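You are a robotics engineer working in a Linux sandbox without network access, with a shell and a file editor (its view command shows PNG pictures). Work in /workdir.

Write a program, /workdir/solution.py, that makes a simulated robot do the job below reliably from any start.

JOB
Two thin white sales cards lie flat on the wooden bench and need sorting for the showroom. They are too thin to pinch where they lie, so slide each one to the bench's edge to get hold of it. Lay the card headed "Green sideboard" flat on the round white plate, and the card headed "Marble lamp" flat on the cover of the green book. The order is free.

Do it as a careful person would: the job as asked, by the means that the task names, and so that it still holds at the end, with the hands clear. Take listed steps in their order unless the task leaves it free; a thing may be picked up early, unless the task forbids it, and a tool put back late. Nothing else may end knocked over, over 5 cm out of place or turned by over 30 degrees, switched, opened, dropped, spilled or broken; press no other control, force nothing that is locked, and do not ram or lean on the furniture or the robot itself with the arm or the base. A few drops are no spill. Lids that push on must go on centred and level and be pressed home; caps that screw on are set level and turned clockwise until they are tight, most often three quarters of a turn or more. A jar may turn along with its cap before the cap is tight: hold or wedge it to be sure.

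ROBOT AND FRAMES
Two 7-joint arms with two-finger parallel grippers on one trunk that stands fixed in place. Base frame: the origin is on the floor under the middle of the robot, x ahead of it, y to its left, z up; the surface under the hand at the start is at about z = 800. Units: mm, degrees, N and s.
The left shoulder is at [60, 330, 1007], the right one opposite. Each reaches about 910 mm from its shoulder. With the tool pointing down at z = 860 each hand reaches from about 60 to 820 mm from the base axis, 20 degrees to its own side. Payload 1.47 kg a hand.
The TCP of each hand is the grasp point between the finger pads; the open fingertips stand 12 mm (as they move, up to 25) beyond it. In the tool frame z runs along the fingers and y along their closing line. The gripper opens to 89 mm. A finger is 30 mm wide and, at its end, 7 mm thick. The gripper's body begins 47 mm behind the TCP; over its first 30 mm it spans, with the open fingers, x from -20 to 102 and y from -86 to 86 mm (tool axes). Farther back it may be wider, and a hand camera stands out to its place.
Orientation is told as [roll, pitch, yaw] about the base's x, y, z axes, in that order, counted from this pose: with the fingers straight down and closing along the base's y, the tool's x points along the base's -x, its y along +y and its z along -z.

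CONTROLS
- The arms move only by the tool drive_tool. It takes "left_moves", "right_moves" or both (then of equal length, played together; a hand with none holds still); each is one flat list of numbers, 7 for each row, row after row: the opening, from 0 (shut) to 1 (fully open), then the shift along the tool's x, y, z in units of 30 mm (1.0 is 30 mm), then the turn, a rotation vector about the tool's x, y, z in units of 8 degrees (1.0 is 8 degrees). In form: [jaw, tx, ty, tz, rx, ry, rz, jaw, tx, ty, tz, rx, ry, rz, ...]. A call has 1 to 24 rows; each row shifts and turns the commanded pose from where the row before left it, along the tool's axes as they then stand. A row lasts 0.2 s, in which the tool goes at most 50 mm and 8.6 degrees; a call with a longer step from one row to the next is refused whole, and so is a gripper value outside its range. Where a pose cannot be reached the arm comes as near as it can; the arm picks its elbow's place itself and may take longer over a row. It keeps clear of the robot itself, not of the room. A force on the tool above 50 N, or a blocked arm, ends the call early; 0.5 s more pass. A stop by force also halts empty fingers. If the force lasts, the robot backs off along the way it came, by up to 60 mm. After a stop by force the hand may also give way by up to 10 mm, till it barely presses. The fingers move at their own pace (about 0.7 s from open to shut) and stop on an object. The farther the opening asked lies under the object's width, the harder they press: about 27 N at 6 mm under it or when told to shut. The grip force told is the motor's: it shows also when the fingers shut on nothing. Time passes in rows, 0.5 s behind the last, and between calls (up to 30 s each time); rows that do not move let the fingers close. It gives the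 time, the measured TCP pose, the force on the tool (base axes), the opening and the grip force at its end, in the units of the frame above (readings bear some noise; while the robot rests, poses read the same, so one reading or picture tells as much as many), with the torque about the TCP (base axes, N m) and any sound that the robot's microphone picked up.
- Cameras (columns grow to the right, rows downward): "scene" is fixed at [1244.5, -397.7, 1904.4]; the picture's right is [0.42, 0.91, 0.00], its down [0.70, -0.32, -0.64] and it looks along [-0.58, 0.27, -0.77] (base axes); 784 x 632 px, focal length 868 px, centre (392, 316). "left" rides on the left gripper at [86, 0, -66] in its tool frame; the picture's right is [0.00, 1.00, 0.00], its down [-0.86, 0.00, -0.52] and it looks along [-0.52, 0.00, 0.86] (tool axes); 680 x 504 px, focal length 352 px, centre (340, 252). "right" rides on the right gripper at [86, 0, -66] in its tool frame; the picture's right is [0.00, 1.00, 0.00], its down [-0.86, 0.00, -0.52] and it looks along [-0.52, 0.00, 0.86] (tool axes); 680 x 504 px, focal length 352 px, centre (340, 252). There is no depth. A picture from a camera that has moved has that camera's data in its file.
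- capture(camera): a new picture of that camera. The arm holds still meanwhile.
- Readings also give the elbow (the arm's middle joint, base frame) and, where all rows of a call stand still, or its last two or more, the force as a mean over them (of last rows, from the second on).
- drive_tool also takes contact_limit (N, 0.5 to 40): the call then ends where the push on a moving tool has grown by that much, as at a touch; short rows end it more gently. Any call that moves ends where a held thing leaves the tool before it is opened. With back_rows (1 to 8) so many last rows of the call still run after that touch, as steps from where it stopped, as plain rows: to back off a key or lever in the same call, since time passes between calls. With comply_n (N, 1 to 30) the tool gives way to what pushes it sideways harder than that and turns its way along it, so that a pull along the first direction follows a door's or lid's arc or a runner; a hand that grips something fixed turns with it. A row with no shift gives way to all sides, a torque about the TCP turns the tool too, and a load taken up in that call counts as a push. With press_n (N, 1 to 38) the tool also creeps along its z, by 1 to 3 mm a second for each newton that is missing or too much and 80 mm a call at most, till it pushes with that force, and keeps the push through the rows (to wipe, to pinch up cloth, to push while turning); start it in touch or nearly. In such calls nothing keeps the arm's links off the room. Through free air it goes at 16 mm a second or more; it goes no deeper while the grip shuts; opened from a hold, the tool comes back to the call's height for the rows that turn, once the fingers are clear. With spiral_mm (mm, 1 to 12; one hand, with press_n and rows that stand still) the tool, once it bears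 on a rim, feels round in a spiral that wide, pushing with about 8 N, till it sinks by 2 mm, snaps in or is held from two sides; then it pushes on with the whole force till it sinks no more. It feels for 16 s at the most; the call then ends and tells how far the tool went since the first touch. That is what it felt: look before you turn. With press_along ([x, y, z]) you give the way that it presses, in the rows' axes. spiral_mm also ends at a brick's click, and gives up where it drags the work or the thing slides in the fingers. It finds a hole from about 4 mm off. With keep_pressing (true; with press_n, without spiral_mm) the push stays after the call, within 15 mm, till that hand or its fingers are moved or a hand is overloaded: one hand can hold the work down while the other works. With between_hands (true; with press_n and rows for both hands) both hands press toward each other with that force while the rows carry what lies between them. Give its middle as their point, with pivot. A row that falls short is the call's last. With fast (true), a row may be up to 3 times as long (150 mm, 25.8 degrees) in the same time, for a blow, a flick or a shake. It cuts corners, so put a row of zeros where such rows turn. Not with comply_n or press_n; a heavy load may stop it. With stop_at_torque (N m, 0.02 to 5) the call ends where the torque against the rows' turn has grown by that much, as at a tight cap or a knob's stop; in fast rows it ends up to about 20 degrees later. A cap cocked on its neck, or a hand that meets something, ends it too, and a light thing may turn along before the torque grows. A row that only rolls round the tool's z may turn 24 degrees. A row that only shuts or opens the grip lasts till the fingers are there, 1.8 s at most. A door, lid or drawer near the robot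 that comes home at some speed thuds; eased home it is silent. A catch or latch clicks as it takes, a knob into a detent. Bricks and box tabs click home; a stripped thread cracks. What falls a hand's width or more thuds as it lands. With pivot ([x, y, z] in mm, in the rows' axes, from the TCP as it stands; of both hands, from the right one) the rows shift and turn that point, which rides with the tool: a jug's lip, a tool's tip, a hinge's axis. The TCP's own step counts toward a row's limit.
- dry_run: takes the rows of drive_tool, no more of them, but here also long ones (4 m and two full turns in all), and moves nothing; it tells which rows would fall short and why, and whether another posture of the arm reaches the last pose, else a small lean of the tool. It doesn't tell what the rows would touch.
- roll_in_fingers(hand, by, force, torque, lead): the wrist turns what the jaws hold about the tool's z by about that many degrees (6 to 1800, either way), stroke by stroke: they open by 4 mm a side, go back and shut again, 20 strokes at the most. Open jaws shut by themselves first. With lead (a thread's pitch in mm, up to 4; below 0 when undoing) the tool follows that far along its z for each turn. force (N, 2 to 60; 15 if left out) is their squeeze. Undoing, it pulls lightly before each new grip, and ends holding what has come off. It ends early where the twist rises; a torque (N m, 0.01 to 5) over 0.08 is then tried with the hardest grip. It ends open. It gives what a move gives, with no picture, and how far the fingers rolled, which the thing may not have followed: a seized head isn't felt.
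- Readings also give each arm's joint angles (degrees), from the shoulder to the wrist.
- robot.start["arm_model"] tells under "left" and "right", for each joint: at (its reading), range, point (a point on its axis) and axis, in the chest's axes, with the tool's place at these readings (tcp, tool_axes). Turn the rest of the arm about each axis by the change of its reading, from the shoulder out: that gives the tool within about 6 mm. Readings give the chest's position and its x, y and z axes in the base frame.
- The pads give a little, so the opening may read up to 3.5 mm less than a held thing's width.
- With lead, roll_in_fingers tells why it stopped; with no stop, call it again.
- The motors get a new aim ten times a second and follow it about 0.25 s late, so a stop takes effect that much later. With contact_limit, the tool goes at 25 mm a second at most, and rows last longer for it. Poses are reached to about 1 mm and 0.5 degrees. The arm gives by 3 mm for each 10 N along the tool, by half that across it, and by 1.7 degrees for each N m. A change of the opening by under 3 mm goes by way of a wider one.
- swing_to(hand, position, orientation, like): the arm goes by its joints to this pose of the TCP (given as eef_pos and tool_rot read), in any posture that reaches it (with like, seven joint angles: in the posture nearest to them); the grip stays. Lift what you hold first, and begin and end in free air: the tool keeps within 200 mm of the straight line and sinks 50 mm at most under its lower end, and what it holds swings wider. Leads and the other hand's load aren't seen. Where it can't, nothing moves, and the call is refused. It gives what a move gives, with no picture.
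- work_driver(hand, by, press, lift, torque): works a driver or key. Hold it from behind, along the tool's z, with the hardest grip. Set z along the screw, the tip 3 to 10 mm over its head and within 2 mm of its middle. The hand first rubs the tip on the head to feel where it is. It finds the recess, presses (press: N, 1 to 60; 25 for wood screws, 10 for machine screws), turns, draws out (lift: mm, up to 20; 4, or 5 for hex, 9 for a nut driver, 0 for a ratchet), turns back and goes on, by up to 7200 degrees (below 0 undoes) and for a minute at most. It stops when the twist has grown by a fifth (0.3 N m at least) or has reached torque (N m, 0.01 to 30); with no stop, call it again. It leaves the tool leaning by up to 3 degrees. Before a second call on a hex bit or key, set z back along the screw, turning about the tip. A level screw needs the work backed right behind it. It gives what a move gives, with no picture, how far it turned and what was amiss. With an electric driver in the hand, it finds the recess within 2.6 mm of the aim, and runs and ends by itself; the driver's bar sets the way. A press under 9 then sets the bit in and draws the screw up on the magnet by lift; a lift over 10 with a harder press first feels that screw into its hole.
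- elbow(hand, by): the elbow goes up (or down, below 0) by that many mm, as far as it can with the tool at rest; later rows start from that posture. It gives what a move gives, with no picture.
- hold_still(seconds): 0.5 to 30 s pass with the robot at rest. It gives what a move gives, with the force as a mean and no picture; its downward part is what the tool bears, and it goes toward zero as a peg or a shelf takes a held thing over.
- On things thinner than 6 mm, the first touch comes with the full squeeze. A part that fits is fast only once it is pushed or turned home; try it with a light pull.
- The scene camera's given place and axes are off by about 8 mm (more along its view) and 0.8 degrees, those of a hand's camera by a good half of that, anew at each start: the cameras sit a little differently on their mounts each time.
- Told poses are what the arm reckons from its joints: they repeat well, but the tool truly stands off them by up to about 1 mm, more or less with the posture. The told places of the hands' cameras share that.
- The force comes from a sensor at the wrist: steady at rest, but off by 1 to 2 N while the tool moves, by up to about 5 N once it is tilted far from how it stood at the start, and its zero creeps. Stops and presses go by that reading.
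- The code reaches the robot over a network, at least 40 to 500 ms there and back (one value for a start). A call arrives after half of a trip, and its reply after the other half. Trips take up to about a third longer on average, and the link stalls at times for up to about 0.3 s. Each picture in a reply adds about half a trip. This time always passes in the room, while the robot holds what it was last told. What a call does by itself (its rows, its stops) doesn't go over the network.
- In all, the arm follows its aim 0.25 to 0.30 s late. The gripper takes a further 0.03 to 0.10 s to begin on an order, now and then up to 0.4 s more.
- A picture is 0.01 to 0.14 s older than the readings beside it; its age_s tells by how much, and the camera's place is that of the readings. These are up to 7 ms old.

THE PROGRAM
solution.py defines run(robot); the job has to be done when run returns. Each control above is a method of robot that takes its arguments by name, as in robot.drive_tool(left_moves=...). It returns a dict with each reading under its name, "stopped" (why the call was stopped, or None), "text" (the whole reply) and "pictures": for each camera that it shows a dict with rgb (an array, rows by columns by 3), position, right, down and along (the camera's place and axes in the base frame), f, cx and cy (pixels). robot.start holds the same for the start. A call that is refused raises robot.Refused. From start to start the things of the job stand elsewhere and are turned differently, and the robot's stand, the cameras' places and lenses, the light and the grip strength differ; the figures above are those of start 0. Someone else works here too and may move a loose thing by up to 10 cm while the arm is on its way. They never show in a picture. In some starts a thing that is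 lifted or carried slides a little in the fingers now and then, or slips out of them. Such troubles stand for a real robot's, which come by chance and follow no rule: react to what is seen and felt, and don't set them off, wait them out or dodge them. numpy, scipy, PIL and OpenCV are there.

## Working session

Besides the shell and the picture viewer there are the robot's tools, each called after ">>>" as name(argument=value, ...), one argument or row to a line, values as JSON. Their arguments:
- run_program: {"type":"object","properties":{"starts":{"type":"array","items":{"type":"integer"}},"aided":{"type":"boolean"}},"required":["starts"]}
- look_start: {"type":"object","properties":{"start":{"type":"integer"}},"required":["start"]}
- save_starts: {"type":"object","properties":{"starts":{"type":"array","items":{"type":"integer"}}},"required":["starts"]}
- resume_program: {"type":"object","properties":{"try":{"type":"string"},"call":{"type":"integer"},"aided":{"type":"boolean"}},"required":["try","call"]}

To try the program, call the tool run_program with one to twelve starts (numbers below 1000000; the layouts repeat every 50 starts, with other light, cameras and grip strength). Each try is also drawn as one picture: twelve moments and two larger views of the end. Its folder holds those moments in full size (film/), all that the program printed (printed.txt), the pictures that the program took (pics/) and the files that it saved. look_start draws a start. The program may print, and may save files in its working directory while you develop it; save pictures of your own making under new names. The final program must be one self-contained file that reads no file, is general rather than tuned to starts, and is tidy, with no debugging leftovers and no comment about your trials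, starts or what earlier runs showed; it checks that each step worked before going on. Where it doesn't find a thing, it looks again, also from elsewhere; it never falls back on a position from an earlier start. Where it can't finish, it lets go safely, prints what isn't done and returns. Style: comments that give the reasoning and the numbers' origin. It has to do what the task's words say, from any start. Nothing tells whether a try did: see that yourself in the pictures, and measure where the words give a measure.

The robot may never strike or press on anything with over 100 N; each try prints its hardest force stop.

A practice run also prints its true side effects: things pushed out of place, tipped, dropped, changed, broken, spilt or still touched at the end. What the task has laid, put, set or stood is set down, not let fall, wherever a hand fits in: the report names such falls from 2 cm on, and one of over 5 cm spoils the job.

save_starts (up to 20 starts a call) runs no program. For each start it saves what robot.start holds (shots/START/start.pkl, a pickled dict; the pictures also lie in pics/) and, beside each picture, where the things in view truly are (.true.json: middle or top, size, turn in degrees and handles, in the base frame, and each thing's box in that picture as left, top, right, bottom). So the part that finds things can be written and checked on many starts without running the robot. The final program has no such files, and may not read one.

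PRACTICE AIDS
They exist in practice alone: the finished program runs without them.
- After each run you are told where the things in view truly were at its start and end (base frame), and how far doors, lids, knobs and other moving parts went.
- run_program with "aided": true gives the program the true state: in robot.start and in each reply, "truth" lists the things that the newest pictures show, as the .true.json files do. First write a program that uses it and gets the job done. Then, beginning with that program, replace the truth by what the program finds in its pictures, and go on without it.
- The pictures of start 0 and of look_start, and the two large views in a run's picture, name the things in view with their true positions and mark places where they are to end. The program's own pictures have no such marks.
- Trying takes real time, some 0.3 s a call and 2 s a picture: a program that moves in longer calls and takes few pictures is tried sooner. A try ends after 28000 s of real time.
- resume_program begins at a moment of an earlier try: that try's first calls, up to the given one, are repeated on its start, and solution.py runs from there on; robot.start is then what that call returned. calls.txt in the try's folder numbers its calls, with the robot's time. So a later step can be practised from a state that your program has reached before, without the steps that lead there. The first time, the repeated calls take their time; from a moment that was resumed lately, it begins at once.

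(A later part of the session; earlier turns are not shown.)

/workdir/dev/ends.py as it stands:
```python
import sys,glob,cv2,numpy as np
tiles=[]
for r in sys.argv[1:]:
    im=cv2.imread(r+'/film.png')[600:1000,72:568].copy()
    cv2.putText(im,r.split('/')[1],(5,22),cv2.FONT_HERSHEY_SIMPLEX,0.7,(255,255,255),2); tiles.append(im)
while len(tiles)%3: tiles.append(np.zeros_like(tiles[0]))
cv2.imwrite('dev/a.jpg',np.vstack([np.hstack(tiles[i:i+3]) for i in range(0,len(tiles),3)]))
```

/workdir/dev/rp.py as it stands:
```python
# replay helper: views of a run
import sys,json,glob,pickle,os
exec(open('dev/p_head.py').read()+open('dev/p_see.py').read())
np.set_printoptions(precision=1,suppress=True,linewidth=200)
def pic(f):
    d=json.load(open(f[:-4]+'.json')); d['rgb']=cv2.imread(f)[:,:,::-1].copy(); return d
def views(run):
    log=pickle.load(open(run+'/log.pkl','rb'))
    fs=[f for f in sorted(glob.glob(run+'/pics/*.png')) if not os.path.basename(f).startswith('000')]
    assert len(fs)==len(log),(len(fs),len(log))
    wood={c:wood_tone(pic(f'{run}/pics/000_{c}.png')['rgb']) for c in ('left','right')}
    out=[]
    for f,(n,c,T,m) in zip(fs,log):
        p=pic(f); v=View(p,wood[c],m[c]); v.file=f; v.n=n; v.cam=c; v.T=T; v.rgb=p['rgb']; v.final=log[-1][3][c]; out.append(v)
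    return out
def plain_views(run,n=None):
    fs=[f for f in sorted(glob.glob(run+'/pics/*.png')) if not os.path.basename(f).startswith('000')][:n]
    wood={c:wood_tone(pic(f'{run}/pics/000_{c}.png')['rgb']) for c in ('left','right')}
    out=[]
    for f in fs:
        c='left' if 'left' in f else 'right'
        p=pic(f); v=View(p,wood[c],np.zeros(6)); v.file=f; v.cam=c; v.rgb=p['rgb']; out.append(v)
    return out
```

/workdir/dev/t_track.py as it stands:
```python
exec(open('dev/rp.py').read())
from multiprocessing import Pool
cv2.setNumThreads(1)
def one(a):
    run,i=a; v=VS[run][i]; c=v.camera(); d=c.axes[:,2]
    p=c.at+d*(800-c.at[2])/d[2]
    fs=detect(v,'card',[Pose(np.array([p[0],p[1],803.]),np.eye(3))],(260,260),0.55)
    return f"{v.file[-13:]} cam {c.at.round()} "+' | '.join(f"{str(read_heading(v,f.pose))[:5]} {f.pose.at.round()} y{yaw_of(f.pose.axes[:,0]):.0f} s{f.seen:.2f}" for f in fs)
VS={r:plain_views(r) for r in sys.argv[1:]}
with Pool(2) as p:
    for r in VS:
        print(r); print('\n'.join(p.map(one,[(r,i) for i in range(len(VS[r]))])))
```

```bash
cd /workdir && timeout 560 python3 dev/t_track.py runs/061_start2019 runs/060_start1100 runs/060_start1128 2>&1 | cut -c1-190
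```

```text
runs/061_start2019
/009_left.png cam [ 381.  149. 1143.] Marbl [429. 139. 802.] y161 s1.00 | Green [519. 348. 800.] y159 s1.00
014_right.png cam [ 381. -152. 1141.] 
/019_left.png cam [ 621.  230. 1141.] None [521. 349. 802.] y159 s0.63
024_right.png cam [ 620. -133. 1142.] 
/029_left.png cam [ 395.  158. 1130.] Marbl [429. 139. 802.] y161 s1.00 | Green [519. 348. 800.] y159 s1.00
/033_left.png cam [ 526.  160. 1000.] Marbl [429. 139. 801.] y161 s0.99
/036_left.png cam [ 469.   47. 1000.] Marbl [428. 139. 800.] y161 s1.00
041_right.png cam [ 406.  108. 1130.] Marbl [421. 142. 802.] y161 s1.00
045_right.png cam [ 423.  240. 1000.] Marbl [422. 139. 801.] y161 s1.00
049_right.png cam [ 527.  159. 1000.] Marbl [426. 145. 802.] y161 s1.00
/055_left.png cam [ 480.  347. 1121.] Green [519. 349. 802.] y159 s1.00 | Marbl [429. 141. 800.] y161 s0.84
/059_left.png cam [ 389.  139. 1120.] Marbl [429. 139. 802.] y161 s1.00 | Green [519. 348. 799.] y159 s1.00
064_right.png cam [ 593.  -74. 1122.] 
/069_left.png cam [ 673.  198. 1120.] 
/073_left.png cam [ 319.  -90. 1081.] 
/077_left.png cam [ 431.  139. 1020.] Marbl [429. 139. 800.] y161 s1.00
/080_left.png cam [528. 138. 891.] None [430. 139. 799.] y161 s0.78
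/087_left.png cam [493.  64. 891.] None [397.  66. 799.] y161 s0.78
/093_left.png cam [452.  -4. 891.] Marbl [357.  -1. 799.] y161 s0.78
/100_left.png cam [411. -72. 891.] Marbl [318. -68. 800.] y161 s0.78
/103_left.png cam [401. -92. 891.] Marbl [309. -87. 799.] y161 s0.78
/115_left.png cam [ 298.  -20. 1131.] Marbl [308. -86. 801.] y161 s1.00
/120_left.png cam [ 298.  -20. 1131.] None [375. -96. 794.] y161 s0.71
/127_left.png cam [ 568.    5. 1262.] None [646. -88. 800.] y165 s0.70
140_right.png cam [ 523.  -84. 1121.] None [633. -80. 804.] y169 s0.66
/144_left.png cam [ 480.  349. 1121.] Green [519. 349. 801.] y159 s1.00
/148_left.png cam [ 671.  200. 1122.] 
152_right.png cam [ 633.  -87. 1020.] None [645. -74. 792.] y170 s0.69
156_right.png cam [647.   0. 919.] 
159_right.png cam [654.   4. 919.] 
166_right.png cam [ 602.  -82. 1119.] None [659. -80. 812.] y168 s0.62
/170_left.png cam [ 481.  349. 1121.] Green [519. 349. 801.] y159 s1.00
/174_left.png cam [ 672.  198. 1122.] 
179_right.png cam [ 640.  -82. 1020.] None [635. -70. 810.] y169 s0.62
183_right.png cam [655.   3. 918.] 
186_right.png cam [650.   4. 919.] 
193_right.png cam [ 596.  -80. 1121.] None [635. -68. 801.] y170 s0.68
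/197_left.png cam [ 480.  349. 1121.] Green [519. 349. 802.] y159 s1.00
/200_left.png cam [ 673.  199. 1121.] 
/204_left.png cam [ 323.  104. 1080.] 
/207_left.png cam [ 520.  350. 1018.] Green [519. 349. 800.] y159 s1.00
/210_left.png cam [618. 348. 891.] Green [520. 350. 799.] y159 s0.78
/216_left.png cam [564. 288. 891.] Green [469. 291. 799.] y159 s0.78
/221_left.png cam [509. 229. 891.] Green [417. 233. 799.] y159 s0.78
/228_left.png cam [497. 210. 891.] Green [400. 212. 799.] y159 s0.78
/234_left.png cam [443. 151. 890.] Green [351. 153. 799.] y159 s0.78
/238_left.png cam [399. 104. 890.] Green [309. 106. 801.] y159 s0.74
249_right.png cam [ 298.   38. 1132.] Green [300. 109. 801.] y159 s1.00
255_right.png cam [ 298.   38. 1132.] None [369. 110. 787.] y161 s0.67
261_right.png cam [ 648.  110. 1261.] Green [711. 206. 862.] y2 s0.84 | Marbl [629. -81. 812.] y170 s0.81
/273_left.png cam [ 608.  169. 1119.] None [716. 191. 798.] y5 s0.84
277_right.png cam [ 598.  -80. 1120.] Marbl [634. -75. 806.] y169 s0.67
runs/060_start1100
/009_left.png cam [ 380.  151. 1141.] Green [431.  60. 805.] y74 s1.00
014_right.png cam [ 381. -149. 1140.] Marbl [ 434. -357.  800.] y10 s1.00 | Green [426.  49. 802.] y74 s1.00
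/019_left.png cam [ 620.  233. 1140.] 
024_right.png cam [ 622. -130. 1141.] 
/029_left.png cam [ 399.   85. 1130.] Green [432.  57. 804.] y74 s1.00
/033_left.png cam [ 530.   68. 1000.] None [431.  59. 801.] y74 s0.88
/036_left.png cam [ 455.  -37. 1000.] Green [432.  53. 802.] y74 s1.00
041_right.png cam [ 394. -356. 1131.] Marbl [ 435. -358.  802.] y10 s1.00
045_right.png cam [ 516. -298. 1000.] Marbl [ 438. -358.  802.] y11 s1.00
048_right.png cam [ 506. -428. 1000.] Marbl [ 435. -356.  801.] y10 s1.00
/053_left.png cam [ 392.   61. 1119.] Green [430.  60. 804.] y74 s1.00
058_right.png cam [ 395. -358. 1120.] Marbl [ 436. -359.  802.] y10 s1.00
062_right.png cam [ 610. -114. 1118.] 
/067_left.png cam [ 710.  176. 1120.] 
/070_left.png cam [ 418.  106. 1078.] Green [431.  60. 804.] y74 s1.00
/073_left.png cam [ 428.   56. 1020.] Green [431.  60. 803.] y74 s1.00
/077_left.png cam [526.  57. 891.] Green [431.  59. 801.] y74 s0.85
/082_left.png cam [481. 105. 892.] Green [388. 106. 801.] y74 s0.84
094_right.png cam [ 385.   42. 1131.] Green [384.  99. 802.] y74 s1.00
100_right.png cam [ 385.   42. 1131.] None [428. 102. 812.] y74 s0.67
/111_left.png cam [ 556.  152. 1117.] Green [512. 135. 804.] y98 s1.00
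116_right.png cam [ 399. -356. 1119.] Marbl [ 436. -358.  801.] y10 s1.00
120_right.png cam [ 612. -110. 1121.] Green [510. 126. 803.] y98 s0.88
/125_left.png cam [ 706.  172. 1119.] Green [513. 135. 803.] y98 s0.94
/128_left.png cam [ 419.  103. 1080.] Green [511. 135. 803.] y98 s1.00
/131_left.png cam [ 510.  132. 1020.] Green [512. 136. 803.] y98 s1.00
/135_left.png cam [608. 133. 891.] Green [512. 135. 801.] y98 s0.84
/141_left.png cam [532. 114. 891.] Green [439. 116. 801.] y98 s0.85
/146_left.png cam [478. 107. 890.] Green [386. 109. 800.] y98 s0.85
156_right.png cam [ 386.   44. 1131.] Green [383. 102. 802.] y98 s1.00
162_right.png cam [ 386.   44. 1131.] None [431. 101. 800.] y97 s0.69
169_right.png cam [ 678.   84. 1258.] None [749. 180. 817.] y115 s0.56
/181_left.png cam [ 670.  155. 1118.] Green [747. 176. 814.] y118 s0.79
186_right.png cam [ 399. -356. 1119.] Marbl [ 436. -358.  802.] y10 s1.00
189_right.png cam [ 611. -112. 1120.] 
192_right.png cam [ 418. -123. 1080.] None [ 433. -355.  800.] y10 s0.84
195_right.png cam [ 438. -357. 1019.] Marbl [ 436. -358.  800.] y10 s1.00
199_right.png cam [ 538. -357.  891.] Marbl [ 438. -357.  800.] y11 s0.76
205_right.png cam [ 525. -278.  891.] Marbl [ 426. -281.  800.] y10 s0.76
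211_right.png cam [ 515. -196.  891.] Marbl [ 418. -202.  800.] y11 s0.77
216_right.png cam [ 502. -116.  891.] Marbl [ 405. -124.  800.] y11 s0.78
/228_left.png cam [ 390.  -60. 1132.] Marbl [ 410. -121.  804.] y11 s1.00
/233_left.png cam [ 390.  -60. 1132.] None [ 469. -123.  804.] y13 s0.71
/240_left.png cam [ 583.  -24. 1261.] None [ 657. -118.  796.] y159 s0.57
252_right.png cam [ 554.  -76. 1120.] None [ 672. -127.  797.] y155 s0.74
/256_left.png cam [ 704.  173. 1121.] Green [747. 176. 815.] y118 s0.78
runs/060_start1128
/009_left.png cam [ 381.  151. 1142.] Green [473. 262. 806.] y79 s1.00
014_right.png cam [ 381. -150. 1139.] Marbl [ 520. -123.  813.] y142 s1.00
/019_left.png cam [ 620.  231. 1139.] Green [474. 264. 801.] y79 s1.00
024_right.png cam [ 621. -130. 1140.] Marbl [ 520. -121.  815.] y142 s1.00
/029_left.png cam [ 434.  270. 1130.] Green [472. 263. 804.] y79 s1.00
/033_left.png cam [ 559.  314. 1000.] Green [472. 265. 801.] y79 s1.00
/036_left.png cam [ 538.  186. 1000.] Green [472. 261. 802.] y80 s1.00
041_right.png cam [ 486. -131. 1132.] Marbl [ 521. -122.  814.] y142 s1.00
045_right.png cam [ 564.  -23. 1003.] Marbl [ 523. -113.  809.] y142 s1.00
048_right.png cam [ 618. -140. 1001.] Marbl [ 527. -123.  810.] y142 s0.97
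/055_left.png cam [ 433.  263. 1121.] Green [472. 263. 804.] y79 s1.00
060_right.png cam [ 482. -115. 1122.] Marbl [ 521. -122.  814.] y142 s1.00
063_right.png cam [ 698. -123. 1120.] Marbl [ 522. -121.  814.] y142 s0.87
/068_left.png cam [ 757.  143. 1119.] 
073_right.png cam [ 416. -107. 1081.] Marbl [ 521. -122.  812.] y142 s0.74
077_right.png cam [ 519. -120. 1020.] Marbl [ 522. -122.  811.] y142 s1.00
081_right.png cam [ 618. -120.  888.] None [552. -54. 798.] y143 s0.62
088_right.png cam [ 481. -121. 1121.] Marbl [551. -56. 812.] y144 s1.00
/093_left.png cam [ 429.  263. 1121.] Green [472. 263. 804.] y79 s1.00
098_right.png cam [ 696. -120. 1119.] Marbl [552. -55. 814.] y144 s1.00
/103_left.png cam [ 754.  147. 1120.] 
107_right.png cam [ 420. -105. 1081.] 
111_right.png cam [ 551.  -56. 1021.] Marbl [552. -54. 811.] y144 s1.00
114_right.png cam [649. -54. 889.] Marbl [555. -54. 803.] y144 s0.69
121_right.png cam [573. -80. 889.] None [483. -78. 803.] y143 s0.58
126_right.png cam [ 498. -106.  889.] Marbl [ 412. -102.  809.] y143 s0.78
/138_left.png cam [ 387.  -44. 1132.] Marbl [ 407. -103.  805.] y143 s1.00
/144_left.png cam [ 387.  -44. 1132.] None [ 458. -100.  803.] y142 s0.71
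/151_left.png cam [ 665.  -36. 1262.] None [ 749. -129.  818.] y138 s0.71
164_right.png cam [ 623. -120. 1120.] None [ 743. -116.  806.] y140 s0.69
/168_left.png cam [ 429.  263. 1121.] Green [472. 263. 804.] y79 s1.00
/172_left.png cam [ 754.  143. 1123.] 
/175_left.png cam [ 420.  107. 1079.] Green [472. 261. 805.] y79 s1.00
/178_left.png cam [ 469.  263. 1021.] Green [471. 263. 803.] y79 s1.00
/181_left.png cam [566. 263. 891.] Green [471. 263. 801.] y79 s0.86
/187_left.png cam [531. 190. 891.] Green [438. 192. 800.] y79 s0.87
/193_left.png cam [489. 121. 891.] Green [398. 125. 801.] y79 s0.87
/197_left.png cam [475. 103. 891.] Green [384. 107. 800.] y79 s0.87
207_right.png cam [ 386.   44. 1132.] Green [384. 103. 814.] y79 s1.00
212_right.png cam [ 386.   44. 1132.] None [429. 104. 803.] y79 s0.63
219_right.png cam [ 722.   62. 1262.] None [ 731. -134.  791.] y139 s0.67
/231_left.png cam [ 712.  133. 1122.] Green [795. 144. 809.] y101 s0.78
236_right.png cam [ 692. -121. 1120.] None [ 738. -114.  815.] y140 s0.72
```

View /workdir/runs/061_start2019/film.png

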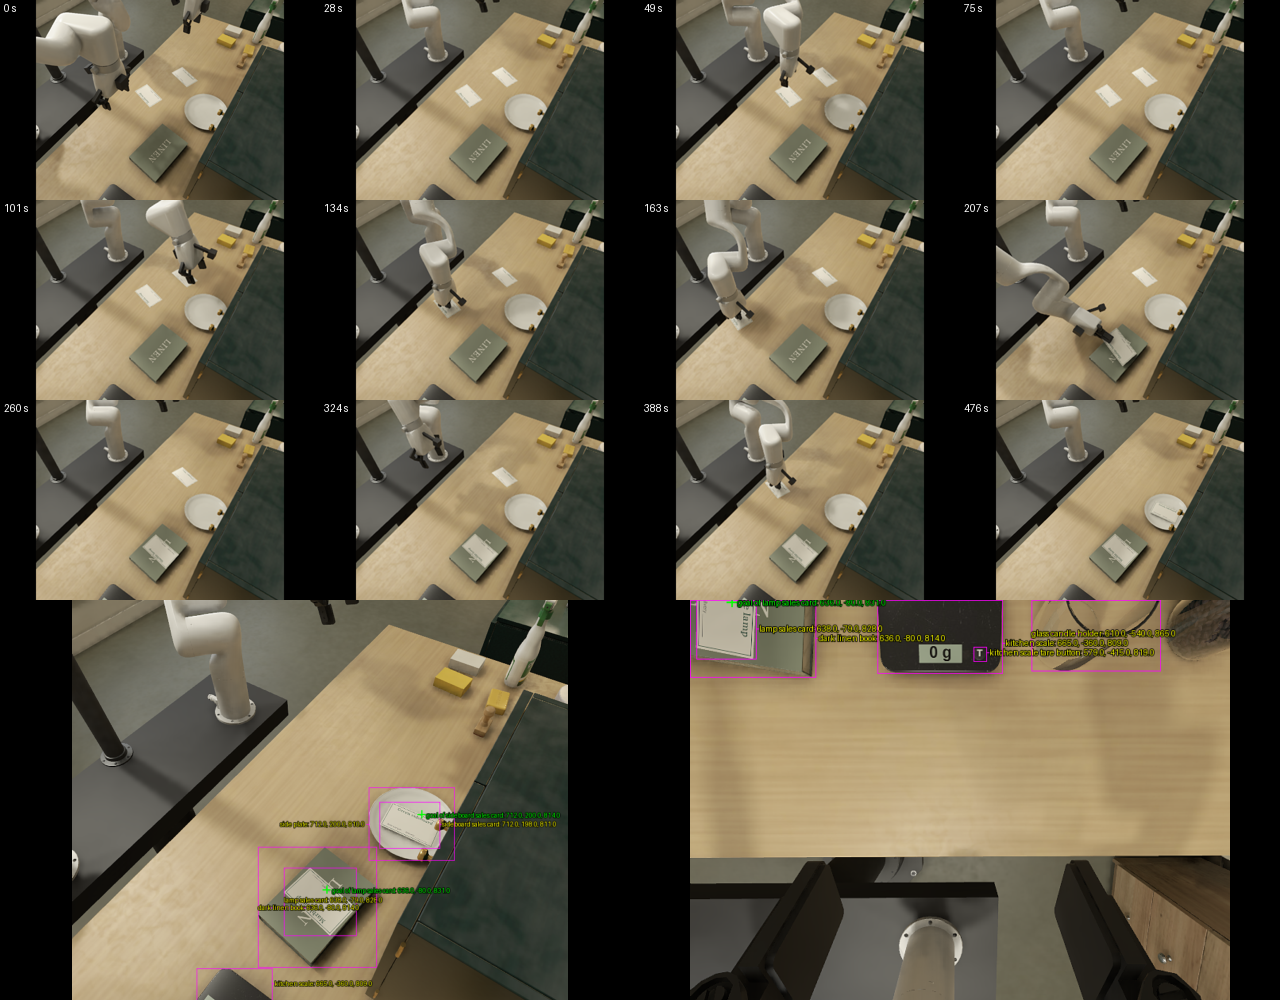

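>>> run_program(
  starts=[3001,3003,3006,3009,3010,3011,3012,3014,3015,3017,3018,3020],
  aided=false,
)

```text
start 3001: the program ran to its end; ended at 261 s after 152 calls; force stops 0; side effects: none; picture: runs/062_start3001/film.png
truly, at the start (base frame, mm): sideboard sales card middle [375.0, 145.0, 800.0], turned -99.0 degrees; side plate middle [615.0, 140.0, 810.0], turned 115.0 degrees; lamp sales card middle [396.0, -95.0, 800.0], turned 29.0 degrees; dark linen book middle [639.0, -156.0, 814.0], turned 48.0 degrees
truly, at the end (base frame, mm): sideboard sales card middle [613.0, 138.0, 811.0], turned -81.0 degrees; side plate middle [615.0, 140.0, 810.0], turned 115.0 degrees; lamp sales card middle [637.0, -157.0, 828.0], turned 26.0 degrees; dark linen book middle [639.0, -156.0, 814.0], turned 48.0 degrees; kitchen scale tare button middle [629.0, -465.0, 819.0], slid to -0.0 (shut 0.0, open 2.0)
truly, parts that move: kitchen scale tare button slides from 0 (shut) to 2 (open) mm: -0 at the start, -0 to -0 on the way, -0 at the end; left cabinet door turns from 0 (shut) to 100 (open) degrees: 0 at the start, 0 to 0 on the way, 0 at the end; right cabinet door turns from 0 (shut) to 100 (open) degrees: 0 at the start, 0 to 0 on the way, 0 at the end; ink pad lid turns from 0 (shut) to 175 (open) degrees: -0 at the start, -0 to -0 on the way, -0 at the end
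"Green sideboard" lies on the plate.
"Marble lamp" lies on the book.

start 3003: the program ran to its end; ended at 263 s after 159 calls; force stops 0; side effects: none; picture: runs/062_start3003/film.png
truly, at the start (base frame, mm): sideboard sales card middle [398.0, 193.0, 800.0], turned -116.0 degrees; side plate middle [631.0, 327.0, 810.0], turned -161.0 degrees; lamp sales card middle [416.0, -219.0, 800.0], turned -107.0 degrees; dark linen book middle [652.0, 53.0, 814.0], turned 110.0 degrees
truly, at the end (base frame, mm): sideboard sales card middle [634.0, 322.0, 809.0], turned -75.0 degrees; side plate middle [631.0, 327.0, 810.0], turned -161.0 degrees; lamp sales card middle [654.0, 47.0, 828.0], turned -88.0 degrees; dark linen book middle [652.0, 53.0, 814.0], turned 110.0 degrees; kitchen scale tare button middle [629.0, -415.0, 819.0], slid to -0.0 (shut 0.0, open 2.0); glass candle holder middle [660.0, -540.0, 865.0], turned -90.0 degrees
truly, parts that move: kitchen scale tare button slides from 0 (shut) to 2 (open) mm: -0 at the start, -0 to -0 on the way, -0 at the end; left cabinet door turns from 0 (shut) to 100 (open) degrees: 0 at the start, 0 to 0 on the way, 0 at the end; right cabinet door turns from 0 (shut) to 100 (open) degrees: 0 at the start, 0 to 0 on the way, 0 at the end; ink pad lid turns from 0 (shut) to 175 (open) degrees: -0 at the start, -0 to -0 on the way, -0 at the end
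"Green sideboard" lies on the plate.
"Marble lamp" lies on the book.

start 3006: the program ran to its end; ended at 374 s after 219 calls; force stops 0; side effects: none; picture: runs/062_start3006/film.png
truly, at the start (base frame, mm): sideboard sales card middle [380.0, 295.0, 800.0], turned 115.0 degrees; side plate middle [650.0, 262.0, 810.0], turned 155.0 degrees; lamp sales card middle [474.0, -232.0, 800.0], turned -117.0 degrees; dark linen book middle [688.0, -116.0, 814.0], turned 147.0 degrees
truly, at the end (base frame, mm): sideboard sales card middle [649.0, 261.0, 809.0], turned 143.0 degrees; side plate middle [650.0, 262.0, 810.0], turned 155.0 degrees; lamp sales card middle [689.0, -116.0, 828.0], turned -118.0 degrees; dark linen book middle [688.0, -116.0, 814.0], turned 147.0 degrees; kitchen scale tare button middle [629.0, -415.0, 819.0], slid to -0.0 (shut 0.0, open 2.0); glass candle holder middle [660.0, -540.0, 865.0], turned -90.0 degrees
truly, parts that move: kitchen scale tare button slides from 0 (shut) to 2 (open) mm: -0 at the start, -0 to -0 on the way, -0 at the end; left cabinet door turns from 0 (shut) to 100 (open) degrees: 0 at the start, 0 to 0 on the way, 0 at the end; ink pad lid turns from 0 (shut) to 175 (open) degrees: -0 at the start, -0 to -0 on the way, -0 at the end; right cabinet door turns from 0 (shut) to 100 (open) degrees: 0 at the start, 0 to 0 on the way, 0 at the end
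Looking again: "Marble lamp" is not under the fingertips
"Green sideboard" lies on the plate.
"Marble lamp" lies on the book.

start 3009: the program ran to its end; ended at 280 s after 170 calls; force stops 0; side effects: none; picture: runs/062_start3009/film.png
truly, at the start (base frame, mm): sideboard sales card middle [333.0, 215.0, 800.0], turned 108.0 degrees; side plate middle [559.0, 288.0, 810.0], turned -95.0 degrees; lamp sales card middle [407.0, -122.0, 800.0], turned -91.0 degrees; dark linen book middle [618.0, -38.0, 814.0], turned -77.0 degrees; right cabinet door middle [806.0, -165.0, 1000.0], turned to 0.0 degrees (shut 0.0, open 100.0); left cabinet door middle [806.0, 65.0, 1000.0], turned to 0.0 degrees (shut 0.0, open 100.0)
truly, at the end (base frame, mm): sideboard sales card middle [556.0, 286.0, 809.0], turned 136.0 degrees; side plate middle [559.0, 288.0, 810.0], turned -94.0 degrees; lamp sales card middle [618.0, -38.0, 828.0], turned -83.0 degrees; dark linen book middle [618.0, -38.0, 814.0], turned -77.0 degrees; kitchen scale tare button middle [579.0, -515.0, 819.0], slid to -0.0 (shut 0.0, open 2.0); kitchen scale middle [665.0, -460.0, 809.0], turned -90.0 degrees
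truly, parts that move: right cabinet door turns from 0 (shut) to 100 (open) degrees: 0 at the start, 0 to 0 on the way, 0 at the end; left cabinet door turns from 0 (shut) to 100 (open) degrees: 0 at the start, 0 to 0 on the way, 0 at the end; kitchen scale tare button slides from 0 (shut) to 2 (open) mm: -0 at the start, -0 to -0 on the way, -0 at the end; ink pad lid turns from 0 (shut) to 175 (open) degrees: -0 at the start, -0 to -0 on the way, -0 at the end
"Green sideboard" lies on the plate.
"Marble lamp" lies on the book.

start 3010: the program ran to its end; ended at 372 s after 174 calls; force stops 0; side effects: none; picture: runs/062_start3010/film.png
truly, at the start (base frame, mm): sideboard sales card middle [506.0, 222.0, 800.0], turned 111.0 degrees; side plate middle [756.0, 120.0, 810.0], turned 90.0 degrees; lamp sales card middle [505.0, -125.0, 800.0], turned 128.0 degrees; dark linen book middle [711.0, -157.0, 814.0], turned 127.0 degrees
truly, at the end (base frame, mm): sideboard sales card middle [755.0, 124.0, 809.0], turned 125.0 degrees; side plate middle [756.0, 120.0, 810.0], turned 90.0 degrees; lamp sales card middle [712.0, -148.0, 828.0], turned 112.0 degrees; dark linen book middle [711.0, -157.0, 814.0], turned 127.0 degrees; kitchen scale tare button middle [679.0, -465.0, 819.0], slid to -0.0 (shut 0.0, open 2.0)
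truly, parts that move: kitchen scale tare button slides from 0 (shut) to 2 (open) mm: -0 at the start, -0 to -0 on the way, -0 at the end; left cabinet door turns from 0 (shut) to 100 (open) degrees: 0 at the start, 0 to 0 on the way, 0 at the end; ink pad lid turns from 0 (shut) to 175 (open) degrees: -0 at the start, -0 to -0 on the way, -0 at the end; right cabinet door turns from 0 (shut) to 100 (open) degrees: 0 at the start, 0 to 0 on the way, 0 at the end
"Green sideboard" lies on the plate.
"Marble lamp" lies on the book.

start 3011: the program ran to its end; ended at 258 s after 160 calls; force stops 0; side effects: none; picture: runs/062_start3011/film.png
truly, at the start (base frame, mm): sideboard sales card middle [421.0, 156.0, 800.0], turned -12.0 degrees; side plate middle [649.0, 219.0, 810.0], turned -18.0 degrees; lamp sales card middle [453.0, -192.0, 800.0], turned 31.0 degrees; dark linen book middle [709.0, -187.0, 814.0], turned 131.0 degrees
truly, at the end (base frame, mm): sideboard sales card middle [647.0, 215.0, 809.0], turned 14.0 degrees; side plate middle [649.0, 218.0, 810.0], turned -19.0 degrees; lamp sales card middle [710.0, -188.0, 828.0], turned -12.0 degrees; dark linen book middle [709.0, -187.0, 814.0], turned 131.0 degrees; kitchen scale tare button middle [679.0, -465.0, 819.0], slid to -0.0 (shut 0.0, open 2.0)
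truly, parts that move: kitchen scale tare button slides from 0 (shut) to 2 (open) mm: -0 at the start, -0 to -0 on the way, -0 at the end; ink pad lid turns from 0 (shut) to 175 (open) degrees: -0 at the start, -0 to -0 on the way, -0 at the end; left cabinet door turns from 0 (shut) to 100 (open) degrees: 0 at the start, 0 to 0 on the way, 0 at the end; right cabinet door turns from 0 (shut) to 100 (open) degrees: 0 at the start, 0 to 0 on the way, 0 at the end
"Green sideboard" lies on the plate.
"Marble lamp" lies on the book.

start 3012: the program ran to its end; ended at 355 s after 196 calls; force stops 0; side effects: none; picture: runs/062_start3012/film.png
truly, at the start (base frame, mm): sideboard sales card middle [417.0, 115.0, 800.0], turned -142.0 degrees; side plate middle [672.0, 338.0, 810.0], turned 0.0 degrees; lamp sales card middle [470.0, -16.0, 800.0], turned 7.0 degrees; dark linen book middle [658.0, -62.0, 814.0], turned -177.0 degrees; right cabinet door middle [806.0, -65.0, 1000.0], turned to 0.0 degrees (shut 0.0, open 100.0); kitchen scale middle [665.0, -360.0, 809.0], turned -90.0 degrees; left cabinet door middle [806.0, 165.0, 1000.0], turned to 0.0 degrees (shut 0.0, open 100.0); kitchen scale tare button middle [579.0, -415.0, 819.0], slid to -0.0 (shut 0.0, open 2.0)
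truly, at the end (base frame, mm): sideboard sales card middle [671.0, 336.0, 809.0], turned -106.0 degrees; side plate middle [672.0, 338.0, 810.0], turned 0.0 degrees; lamp sales card middle [658.0, -62.0, 828.0], turned -5.0 degrees; dark linen book middle [658.0, -62.0, 814.0], turned -177.0 degrees; kitchen scale tare button middle [579.0, -415.0, 819.0], slid to -0.0 (shut 0.0, open 2.0); glass candle holder middle [610.0, -540.0, 865.0], turned -90.0 degrees; kitchen scale middle [665.0, -360.0, 809.0], turned -90.0 degrees
truly, parts that move: right cabinet door turns from 0 (shut) to 100 (open) degrees: 0 at the start, 0 to 0 on the way, 0 at the end; left cabinet door turns from 0 (shut) to 100 (open) degrees: 0 at the start, 0 to 0 on the way, 0 at the end; kitchen scale tare button slides from 0 (shut) to 2 (open) mm: -0 at the start, -0 to -0 on the way, -0 at the end; ink pad lid turns from 0 (shut) to 175 (open) degrees: -0 at the start, -0 to -0 on the way, -0 at the end
Looking again: "Marble lamp" is not under the fingertips
"Green sideboard" lies on the plate.
"Marble lamp" lies on the book.

start 3014: the program ran to its end; ended at 298 s after 167 calls; force stops 0; side effects: none; picture: runs/062_start3014/film.png
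truly, at the start (base frame, mm): sideboard sales card middle [477.0, 75.0, 800.0], turned -9.0 degrees; side plate middle [573.0, 301.0, 810.0], turned 14.0 degrees; lamp sales card middle [453.0, -200.0, 800.0], turned 98.0 degrees; dark linen book middle [595.0, -128.0, 814.0], turned 97.0 degrees
truly, at the end (base frame, mm): sideboard sales card middle [573.0, 299.0, 809.0], turned 24.0 degrees; side plate middle [573.0, 301.0, 810.0], turned 14.0 degrees; lamp sales card middle [594.0, -128.0, 828.0], turned 85.0 degrees; dark linen book middle [595.0, -128.0, 814.0], turned 97.0 degrees; kitchen scale tare button middle [629.0, -415.0, 819.0], slid to -0.0 (shut 0.0, open 2.0); glass candle holder middle [660.0, -540.0, 865.0], turned -90.0 degrees
truly, parts that move: kitchen scale tare button slides from 0 (shut) to 2 (open) mm: -0 at the start, -0 to -0 on the way, -0 at the end; ink pad lid turns from 0 (shut) to 175 (open) degrees: -0 at the start, -0 to -0 on the way, -0 at the end; left cabinet door turns from 0 (shut) to 100 (open) degrees: 0 at the start, 0 to 0 on the way, 0 at the end; right cabinet door turns from 0 (shut) to 100 (open) degrees: 0 at the start, 0 to 0 on the way, 0 at the end
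"Green sideboard" lies on the plate.
"Marble lamp" lies on the book.

start 3015: the program ran to its end; ended at 310 s after 170 calls; force stops 0; side effects: none; picture: runs/062_start3015/film.png
truly, at the start (base frame, mm): sideboard sales card middle [525.0, 115.0, 800.0], turned -179.0 degrees; side plate middle [726.0, 224.0, 810.0], turned 0.0 degrees; lamp sales card middle [457.0, -140.0, 800.0], turned -49.0 degrees; dark linen book middle [676.0, -191.0, 814.0], turned 68.0 degrees; left cabinet door middle [856.0, 115.0, 1000.0], turned to 0.0 degrees (shut 0.0, open 100.0)
truly, at the end (base frame, mm): sideboard sales card middle [725.0, 224.0, 809.0], turned -153.0 degrees; side plate middle [726.0, 224.0, 810.0], turned 0.0 degrees; lamp sales card middle [681.0, -184.0, 828.0], turned -99.0 degrees; dark linen book middle [676.0, -191.0, 814.0], turned 68.0 degrees; kitchen scale tare button middle [629.0, -465.0, 819.0], slid to -0.0 (shut 0.0, open 2.0)
truly, parts that move: left cabinet door turns from 0 (shut) to 100 (open) degrees: 0 at the start, 0 to 0 on the way, 0 at the end; kitchen scale tare button slides from 0 (shut) to 2 (open) mm: -0 at the start, -0 to -0 on the way, -0 at the end; right cabinet door turns from 0 (shut) to 100 (open) degrees: 0 at the start, 0 to 0 on the way, 0 at the end; ink pad lid turns from 0 (shut) to 175 (open) degrees: -0 at the start, -0 to -0 on the way, -0 at the end
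"Green sideboard" lies on the plate.
"Marble lamp" lies on the book.

start 3017: the program ran to its end; ended at 297 s after 161 calls; force stops 0; side effects: none; picture: runs/062_start3017/film.png
truly, at the start (base frame, mm): sideboard sales card middle [416.0, 231.0, 800.0], turned 38.0 degrees; side plate middle [635.0, 234.0, 810.0], turned -88.0 degrees; lamp sales card middle [379.0, -197.0, 800.0], turned 6.0 degrees; dark linen book middle [605.0, -98.0, 814.0], turned -41.0 degrees; kitchen scale tare button middle [629.0, -415.0, 819.0], slid to -0.0 (shut 0.0, open 2.0); right cabinet door middle [856.0, -65.0, 1000.0], turned to 0.0 degrees (shut 0.0, open 100.0); kitchen scale middle [715.0, -360.0, 809.0], turned -90.0 degrees; left cabinet door middle [856.0, 164.0, 1000.0], turned to 0.0 degrees (shut 0.0, open 100.0)
truly, at the end (base frame, mm): sideboard sales card middle [634.0, 233.0, 810.0], turned 63.0 degrees; side plate middle [635.0, 234.0, 810.0], turned -88.0 degrees; lamp sales card middle [608.0, -100.0, 828.0], turned -33.0 degrees; dark linen book middle [605.0, -98.0, 814.0], turned -41.0 degrees; kitchen scale tare button middle [629.0, -415.0, 819.0], slid to -0.0 (shut 0.0, open 2.0); glass candle holder middle [660.0, -540.0, 865.0], turned -90.0 degrees
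truly, parts that move: kitchen scale tare button slides from 0 (shut) to 2 (open) mm: -0 at the start, -0 to -0 on the way, -0 at the end; right cabinet door turns from 0 (shut) to 100 (open) degrees: 0 at the start, 0 to 0 on the way, 0 at the end; left cabinet door turns from 0 (shut) to 100 (open) degrees: 0 at the start, 0 to 0 on the way, 0 at the end; ink pad lid turns from 0 (shut) to 175 (open) degrees: -0 at the start, -0 to -0 on the way, -0 at the end
"Green sideboard" lies on the plate.
"Marble lamp" lies on the book.

start 3018: the program ran to its end; ended at 354 s after 192 calls; force stops 0; side effects: none; picture: runs/062_start3018/film.png
truly, at the start (base frame, mm): sideboard sales card middle [460.0, 153.0, 800.0], turned -143.0 degrees; side plate middle [691.0, 88.0, 810.0], turned 19.0 degrees; lamp sales card middle [321.0, -186.0, 800.0], turned -136.0 degrees; dark linen book middle [571.0, -227.0, 814.0], turned -53.0 degrees; left cabinet door middle [806.0, 65.0, 1000.0], turned to 0.0 degrees (shut 0.0, open 100.0); ink pad lid middle [748.0, 304.0, 814.0], turned to -0.0 degrees (shut 0.0, open 175.0); ink pad middle [749.0, 304.0, 806.0], turned -90.0 degrees; kitchen scale tare button middle [579.0, -515.0, 819.0], slid to -0.0 (shut 0.0, open 2.0); right cabinet door middle [806.0, -165.0, 1000.0], turned to 0.0 degrees (shut 0.0, open 100.0)
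truly, at the end (base frame, mm): sideboard sales card middle [689.0, 86.0, 809.0], turned -129.0 degrees; side plate middle [689.0, 87.0, 810.0], turned 18.0 degrees; lamp sales card middle [573.0, -227.0, 828.0], turned -136.0 degrees; dark linen book middle [571.0, -227.0, 814.0], turned -53.0 degrees; kitchen scale tare button middle [579.0, -515.0, 819.0], slid to -0.0 (shut 0.0, open 2.0); kitchen scale middle [665.0, -460.0, 809.0], turned -90.0 degrees
truly, parts that move: left cabinet door turns from 0 (shut) to 100 (open) degrees: 0 at the start, 0 to 0 on the way, 0 at the end; ink pad lid turns from 0 (shut) to 175 (open) degrees: -0 at the start, -0 to -0 on the way, -0 at the end; kitchen scale tare button slides from 0 (shut) to 2 (open) mm: -0 at the start, -0 to -0 on the way, -0 at the end; right cabinet door turns from 0 (shut) to 100 (open) degrees: 0 at the start, 0 to 0 on the way, 0 at the end
"Green sideboard" lies on the plate.
"Marble lamp" lies on the book.

start 3020: the program ran to its end; ended at 333 s after 192 calls; force stops 0; side effects: none; picture: runs/062_start3020/film.png
truly, at the start (base frame, mm): sideboard sales card middle [469.0, 198.0, 800.0], turned 147.0 degrees; side plate middle [776.0, 60.0, 810.0], turned -16.0 degrees; lamp sales card middle [537.0, 61.0, 800.0], turned -86.0 degrees; dark linen book middle [749.0, -196.0, 814.0], turned 162.0 degrees
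truly, at the end (base frame, mm): sideboard sales card middle [775.0, 60.0, 811.0], turned 161.0 degrees; side plate middle [776.0, 60.0, 810.0], turned -16.0 degrees; lamp sales card middle [748.0, -197.0, 828.0], turned -111.0 degrees; dark linen book middle [749.0, -196.0, 814.0], turned 162.0 degrees
truly, parts that move: ink pad lid turns from 0 (shut) to 175 (open) degrees: -0 at the start, -0 to -0 on the way, -0 at the end; left cabinet door turns from 0 (shut) to 100 (open) degrees: 0 at the start, 0 to 0 on the way, 0 at the end; right cabinet door turns from 0 (shut) to 100 (open) degrees: 0 at the start, 0 to 0 on the way, 0 at the end; kitchen scale tare button slides from 0 (shut) to 2 (open) mm: -0 at the start, -0 to -0 on the way, -0 at the end
Looking again: "Marble lamp" is not under the fingertips
"Green sideboard" lies on the plate.
"Marble lamp" lies on the book.
```

```bash
cd /workdir && python3 dev/ends.py runs/062_start* && timeout 500 python3 dev/t_track.py runs/062_start3006 runs/062_start3012 runs/062_start3020 2>&1 | cut -c1-150 | grep -E "runs/|Marbl|89[01]\.\]|9[12][0-9]\.\]" | head -120
```

```text
runs/062_start3006
014_right.png cam [ 382. -149. 1141.] Marbl [ 478. -232.  796.] y64 s1.00
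024_right.png cam [ 619. -130. 1140.] Marbl [ 481. -233.  797.] y64 s0.79
041_right.png cam [ 439. -239. 1131.] Marbl [ 478. -231.  797.] y63 s1.00
044_right.png cam [ 539. -150. 1001.] Marbl [ 476. -233.  796.] y63 s1.00
048_right.png cam [ 568. -274. 1000.] Marbl [ 473. -233.  795.] y63 s1.00
058_right.png cam [ 438. -231. 1121.] Marbl [ 477. -232.  796.] y64 s1.00
062_right.png cam [ 654. -115. 1121.] Marbl [ 480. -233.  794.] y63 s0.70
072_right.png cam [ 369. -104. 1081.] Marbl [ 476. -232.  795.] y64 s0.84
075_right.png cam [ 475. -231. 1022.] Marbl [ 476. -233.  796.] y64 s1.00
079_right.png cam [ 574. -231.  891.] 
085_right.png cam [ 435. -231. 1120.] Marbl [ 399. -214.  796.] y57 s1.00
104_right.png cam [ 371. -104. 1080.] Marbl [ 398. -213.  796.] y57 s1.00
107_right.png cam [ 397. -212. 1022.] Marbl [ 397. -214.  796.] y57 s1.00
111_right.png cam [ 495. -212.  892.] Marbl [ 397. -216.  798.] y56 s0.65
117_right.png cam [ 454. -141.  892.] Marbl [ 356. -145.  794.] y56 s0.81
122_right.png cam [ 434. -103.  892.] Marbl [ 337. -108.  795.] y56 s0.81
/133_left.png cam [ 341.  -40. 1132.] Marbl [335. -99. 809.] y57 s1.00
159_right.png cam [ 591. -114. 1122.] Marbl [ 693. -127.  824.] y62 s0.68
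175_right.png cam [703. -39. 921.] 
178_right.png cam [704. -29. 921.] None [ 721. -116.  787.] y151 s0.56
/202_left.png cam [478. 296. 891.] None [381. 296. 808.] y115 s0.83
/208_left.png cam [456. 218. 891.] None [350. 227. 798.] y115 s0.61
/214_left.png cam [433. 140. 891.] None [332. 149. 805.] y117 s0.61
/217_left.png cam [430. 120. 891.] None [330. 128. 805.] y117 s0.62
runs/062_start3012
/009_left.png cam [ 381.  149. 1139.] Green [416. 117. 801.] y38 s1.00 | Marbl [468. -13. 801.] y7 s1.00
014_right.png cam [ 379. -150. 1140.] Marbl [473. -22. 804.] y7 s1.00
/029_left.png cam [ 383.  137. 1131.] Marbl [470. -13. 801.] y7 s1.00 | Green [417. 117. 802.] y38 s1.00
/033_left.png cam [ 513.  132. 1000.] Green [416. 115. 803.] y37 s1.00 | Marbl [468. -15. 801.] y7 s0.93
041_right.png cam [ 436.  -38. 1132.] Marbl [475. -18. 805.] y7 s1.00 | Green [423. 112. 802.] y38 s1.00
045_right.png cam [ 489.   84. 1001.] Marbl [473. -14. 801.] y7 s1.00
048_right.png cam [ 567.  -17. 1002.] Marbl [473. -20. 802.] y7 s1.00 | Green [420. 111. 799.] y37 s0.97
/054_left.png cam [ 375.  116. 1120.] Marbl [468. -14. 801.] y7 s1.00 | Green [416. 116. 802.] y38 s1.00
059_right.png cam [ 623.  -68. 1123.] Marbl [475. -20. 803.] y7 s1.00
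/071_left.png cam [ 417.  113. 1022.] Green [416. 116. 801.] y38 s1.00 | Marbl [468. -15. 800.] y7 s0.95
/075_left.png cam [515. 114. 891.] Green [416. 115. 801.] y37 s0.79
/082_left.png cam [435. 107. 891.] Green [339. 107. 801.] y37 s0.80
/087_left.png cam [398. 107. 891.] Green [304. 106. 801.] y37 s0.80
098_right.png cam [ 297.   37. 1133.] Marbl [472. -16. 807.] y7 s1.00 | Green [310. 106. 804.] y37 s1.00
104_right.png cam [ 297.   37. 1133.] Marbl [472. -16. 807.] y7 s1.00 | None [357. 106. 821.] y37 s0.61
129_right.png cam [ 431.  -18. 1120.] Marbl [473. -21. 805.] y7 s1.00
132_right.png cam [ 616.  -61. 1123.] Marbl [475. -20. 803.] y7 s1.00
145_right.png cam [ 468.  -17. 1023.] Marbl [472. -20. 803.] y7 s1.00
148_right.png cam [568. -18. 891.] Marbl [443.  62. 799.] y-1 s0.87
155_right.png cam [ 429.  -17. 1119.] Marbl [444.  60. 802.] y-1 s1.00
/168_left.png cam [ 318. -105. 1082.] Marbl [438.  63. 805.] y-0 s0.64
/172_left.png cam [ 441.   62. 1022.] Marbl [439.  66. 801.] y-0 s1.00
/175_left.png cam [539.  63. 891.] Marbl [440.  65. 801.] y-1 s0.80
/181_left.png cam [491.  -1. 891.] Marbl [393.   1. 801.] y-1 s0.79
/187_left.png cam [436. -60. 891.] Marbl [339. -57. 801.] y-1 s0.80
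/191_left.png cam [ 398. -108.  891.] Marbl [ 303. -104.  801.] y-1 s0.81
/201_left.png cam [ 300.  -39. 1133.] Marbl [ 305. -102.  801.] y-0 s1.00
/213_left.png cam [ 586.   18. 1260.] Marbl [666. -65. 822.] y176 s0.67
runs/062_start3020
/009_left.png cam [ 379.  151. 1140.] Green [474. 197. 805.] y147 s1.00 | Marbl [541.  60. 807.] y94 s1.00
014_right.png cam [ 382. -149. 1140.] Marbl [542.  63. 803.] y94 s1.00
/029_left.png cam [ 435.  209. 1130.] Marbl [540.  60. 807.] y94 s1.00 | Green [474. 196. 806.] y146 s1.00
/032_left.png cam [568. 234. 999.] Green [473. 198. 800.] y146 s0.94 | Marbl [540.  62. 802.] y94 s0.89
041_right.png cam [ 512.   36. 1133.] Green [472. 203. 803.] y146 s1.00 | Marbl [538.  67. 803.] y94 s1.00
045_right.png cam [ 561.  160. 1003.] Marbl [535.  64. 801.] y94 s1.00
048_right.png cam [ 642.   59. 1002.] Marbl [541.  66. 799.] y94 s1.00 | Green [475. 202. 799.] y146 s0.88
/054_left.png cam [ 434.  197. 1122.] Green [475. 197. 805.] y147 s1.00 | Marbl [541.  61. 806.] y94 s1.00
/064_left.png cam [ 743.   60. 1121.] Marbl [544.  61. 801.] y94 s0.97
/072_left.png cam [ 538.   62. 1022.] Marbl [541.  59. 803.] y94 s1.00 | None [474. 195. 803.] y146 s0.78
/082_left.png cam [ 496.   61. 1122.] Marbl [556. -32. 806.] y94 s1.00 | Green [475. 196. 804.] y146 s0.89
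/086_left.png cam [ 430.  199. 1122.] Green [475. 197. 805.] y147 s1.00 | Marbl [555. -30. 807.] y94 s1.00
/096_left.png cam [ 736.   58. 1122.] Marbl [557. -31. 800.] y94 s0.79
129_right.png cam [ 388.   46. 1132.] Marbl [550. -27. 803.] y94 s1.00 | Green [413. 111. 802.] y146 s1.00
134_right.png cam [ 388.   46. 1132.] Marbl [550. -27. 803.] y94 s1.00 | None [475. 118. 812.] y146 s0.67
/154_left.png cam [ 669.   42. 1121.] Green [779.  58. 817.] y161 s0.97 | Marbl [558. -32. 802.] y94 s0.85
159_right.png cam [ 512.  -31. 1122.] Marbl [556. -27. 802.] y94 s1.00
169_right.png cam [ 555.  -30. 1022.] Marbl [556. -26. 801.] y94 s1.00
172_right.png cam [653. -32. 892.] Marbl [555. -26. 799.] y94 s0.84
178_right.png cam [582. -62. 892.] Marbl [486. -55. 799.] y94 s0.84
184_right.png cam [509. -94. 892.] Marbl [416. -85. 799.] y93 s0.86
188_right.png cam [ 480. -109.  892.] Marbl [388. -99. 799.] y93 s0.87
/199_left.png cam [ 388.  -44. 1132.] Marbl [ 387. -109.  806.] y93 s1.00
```

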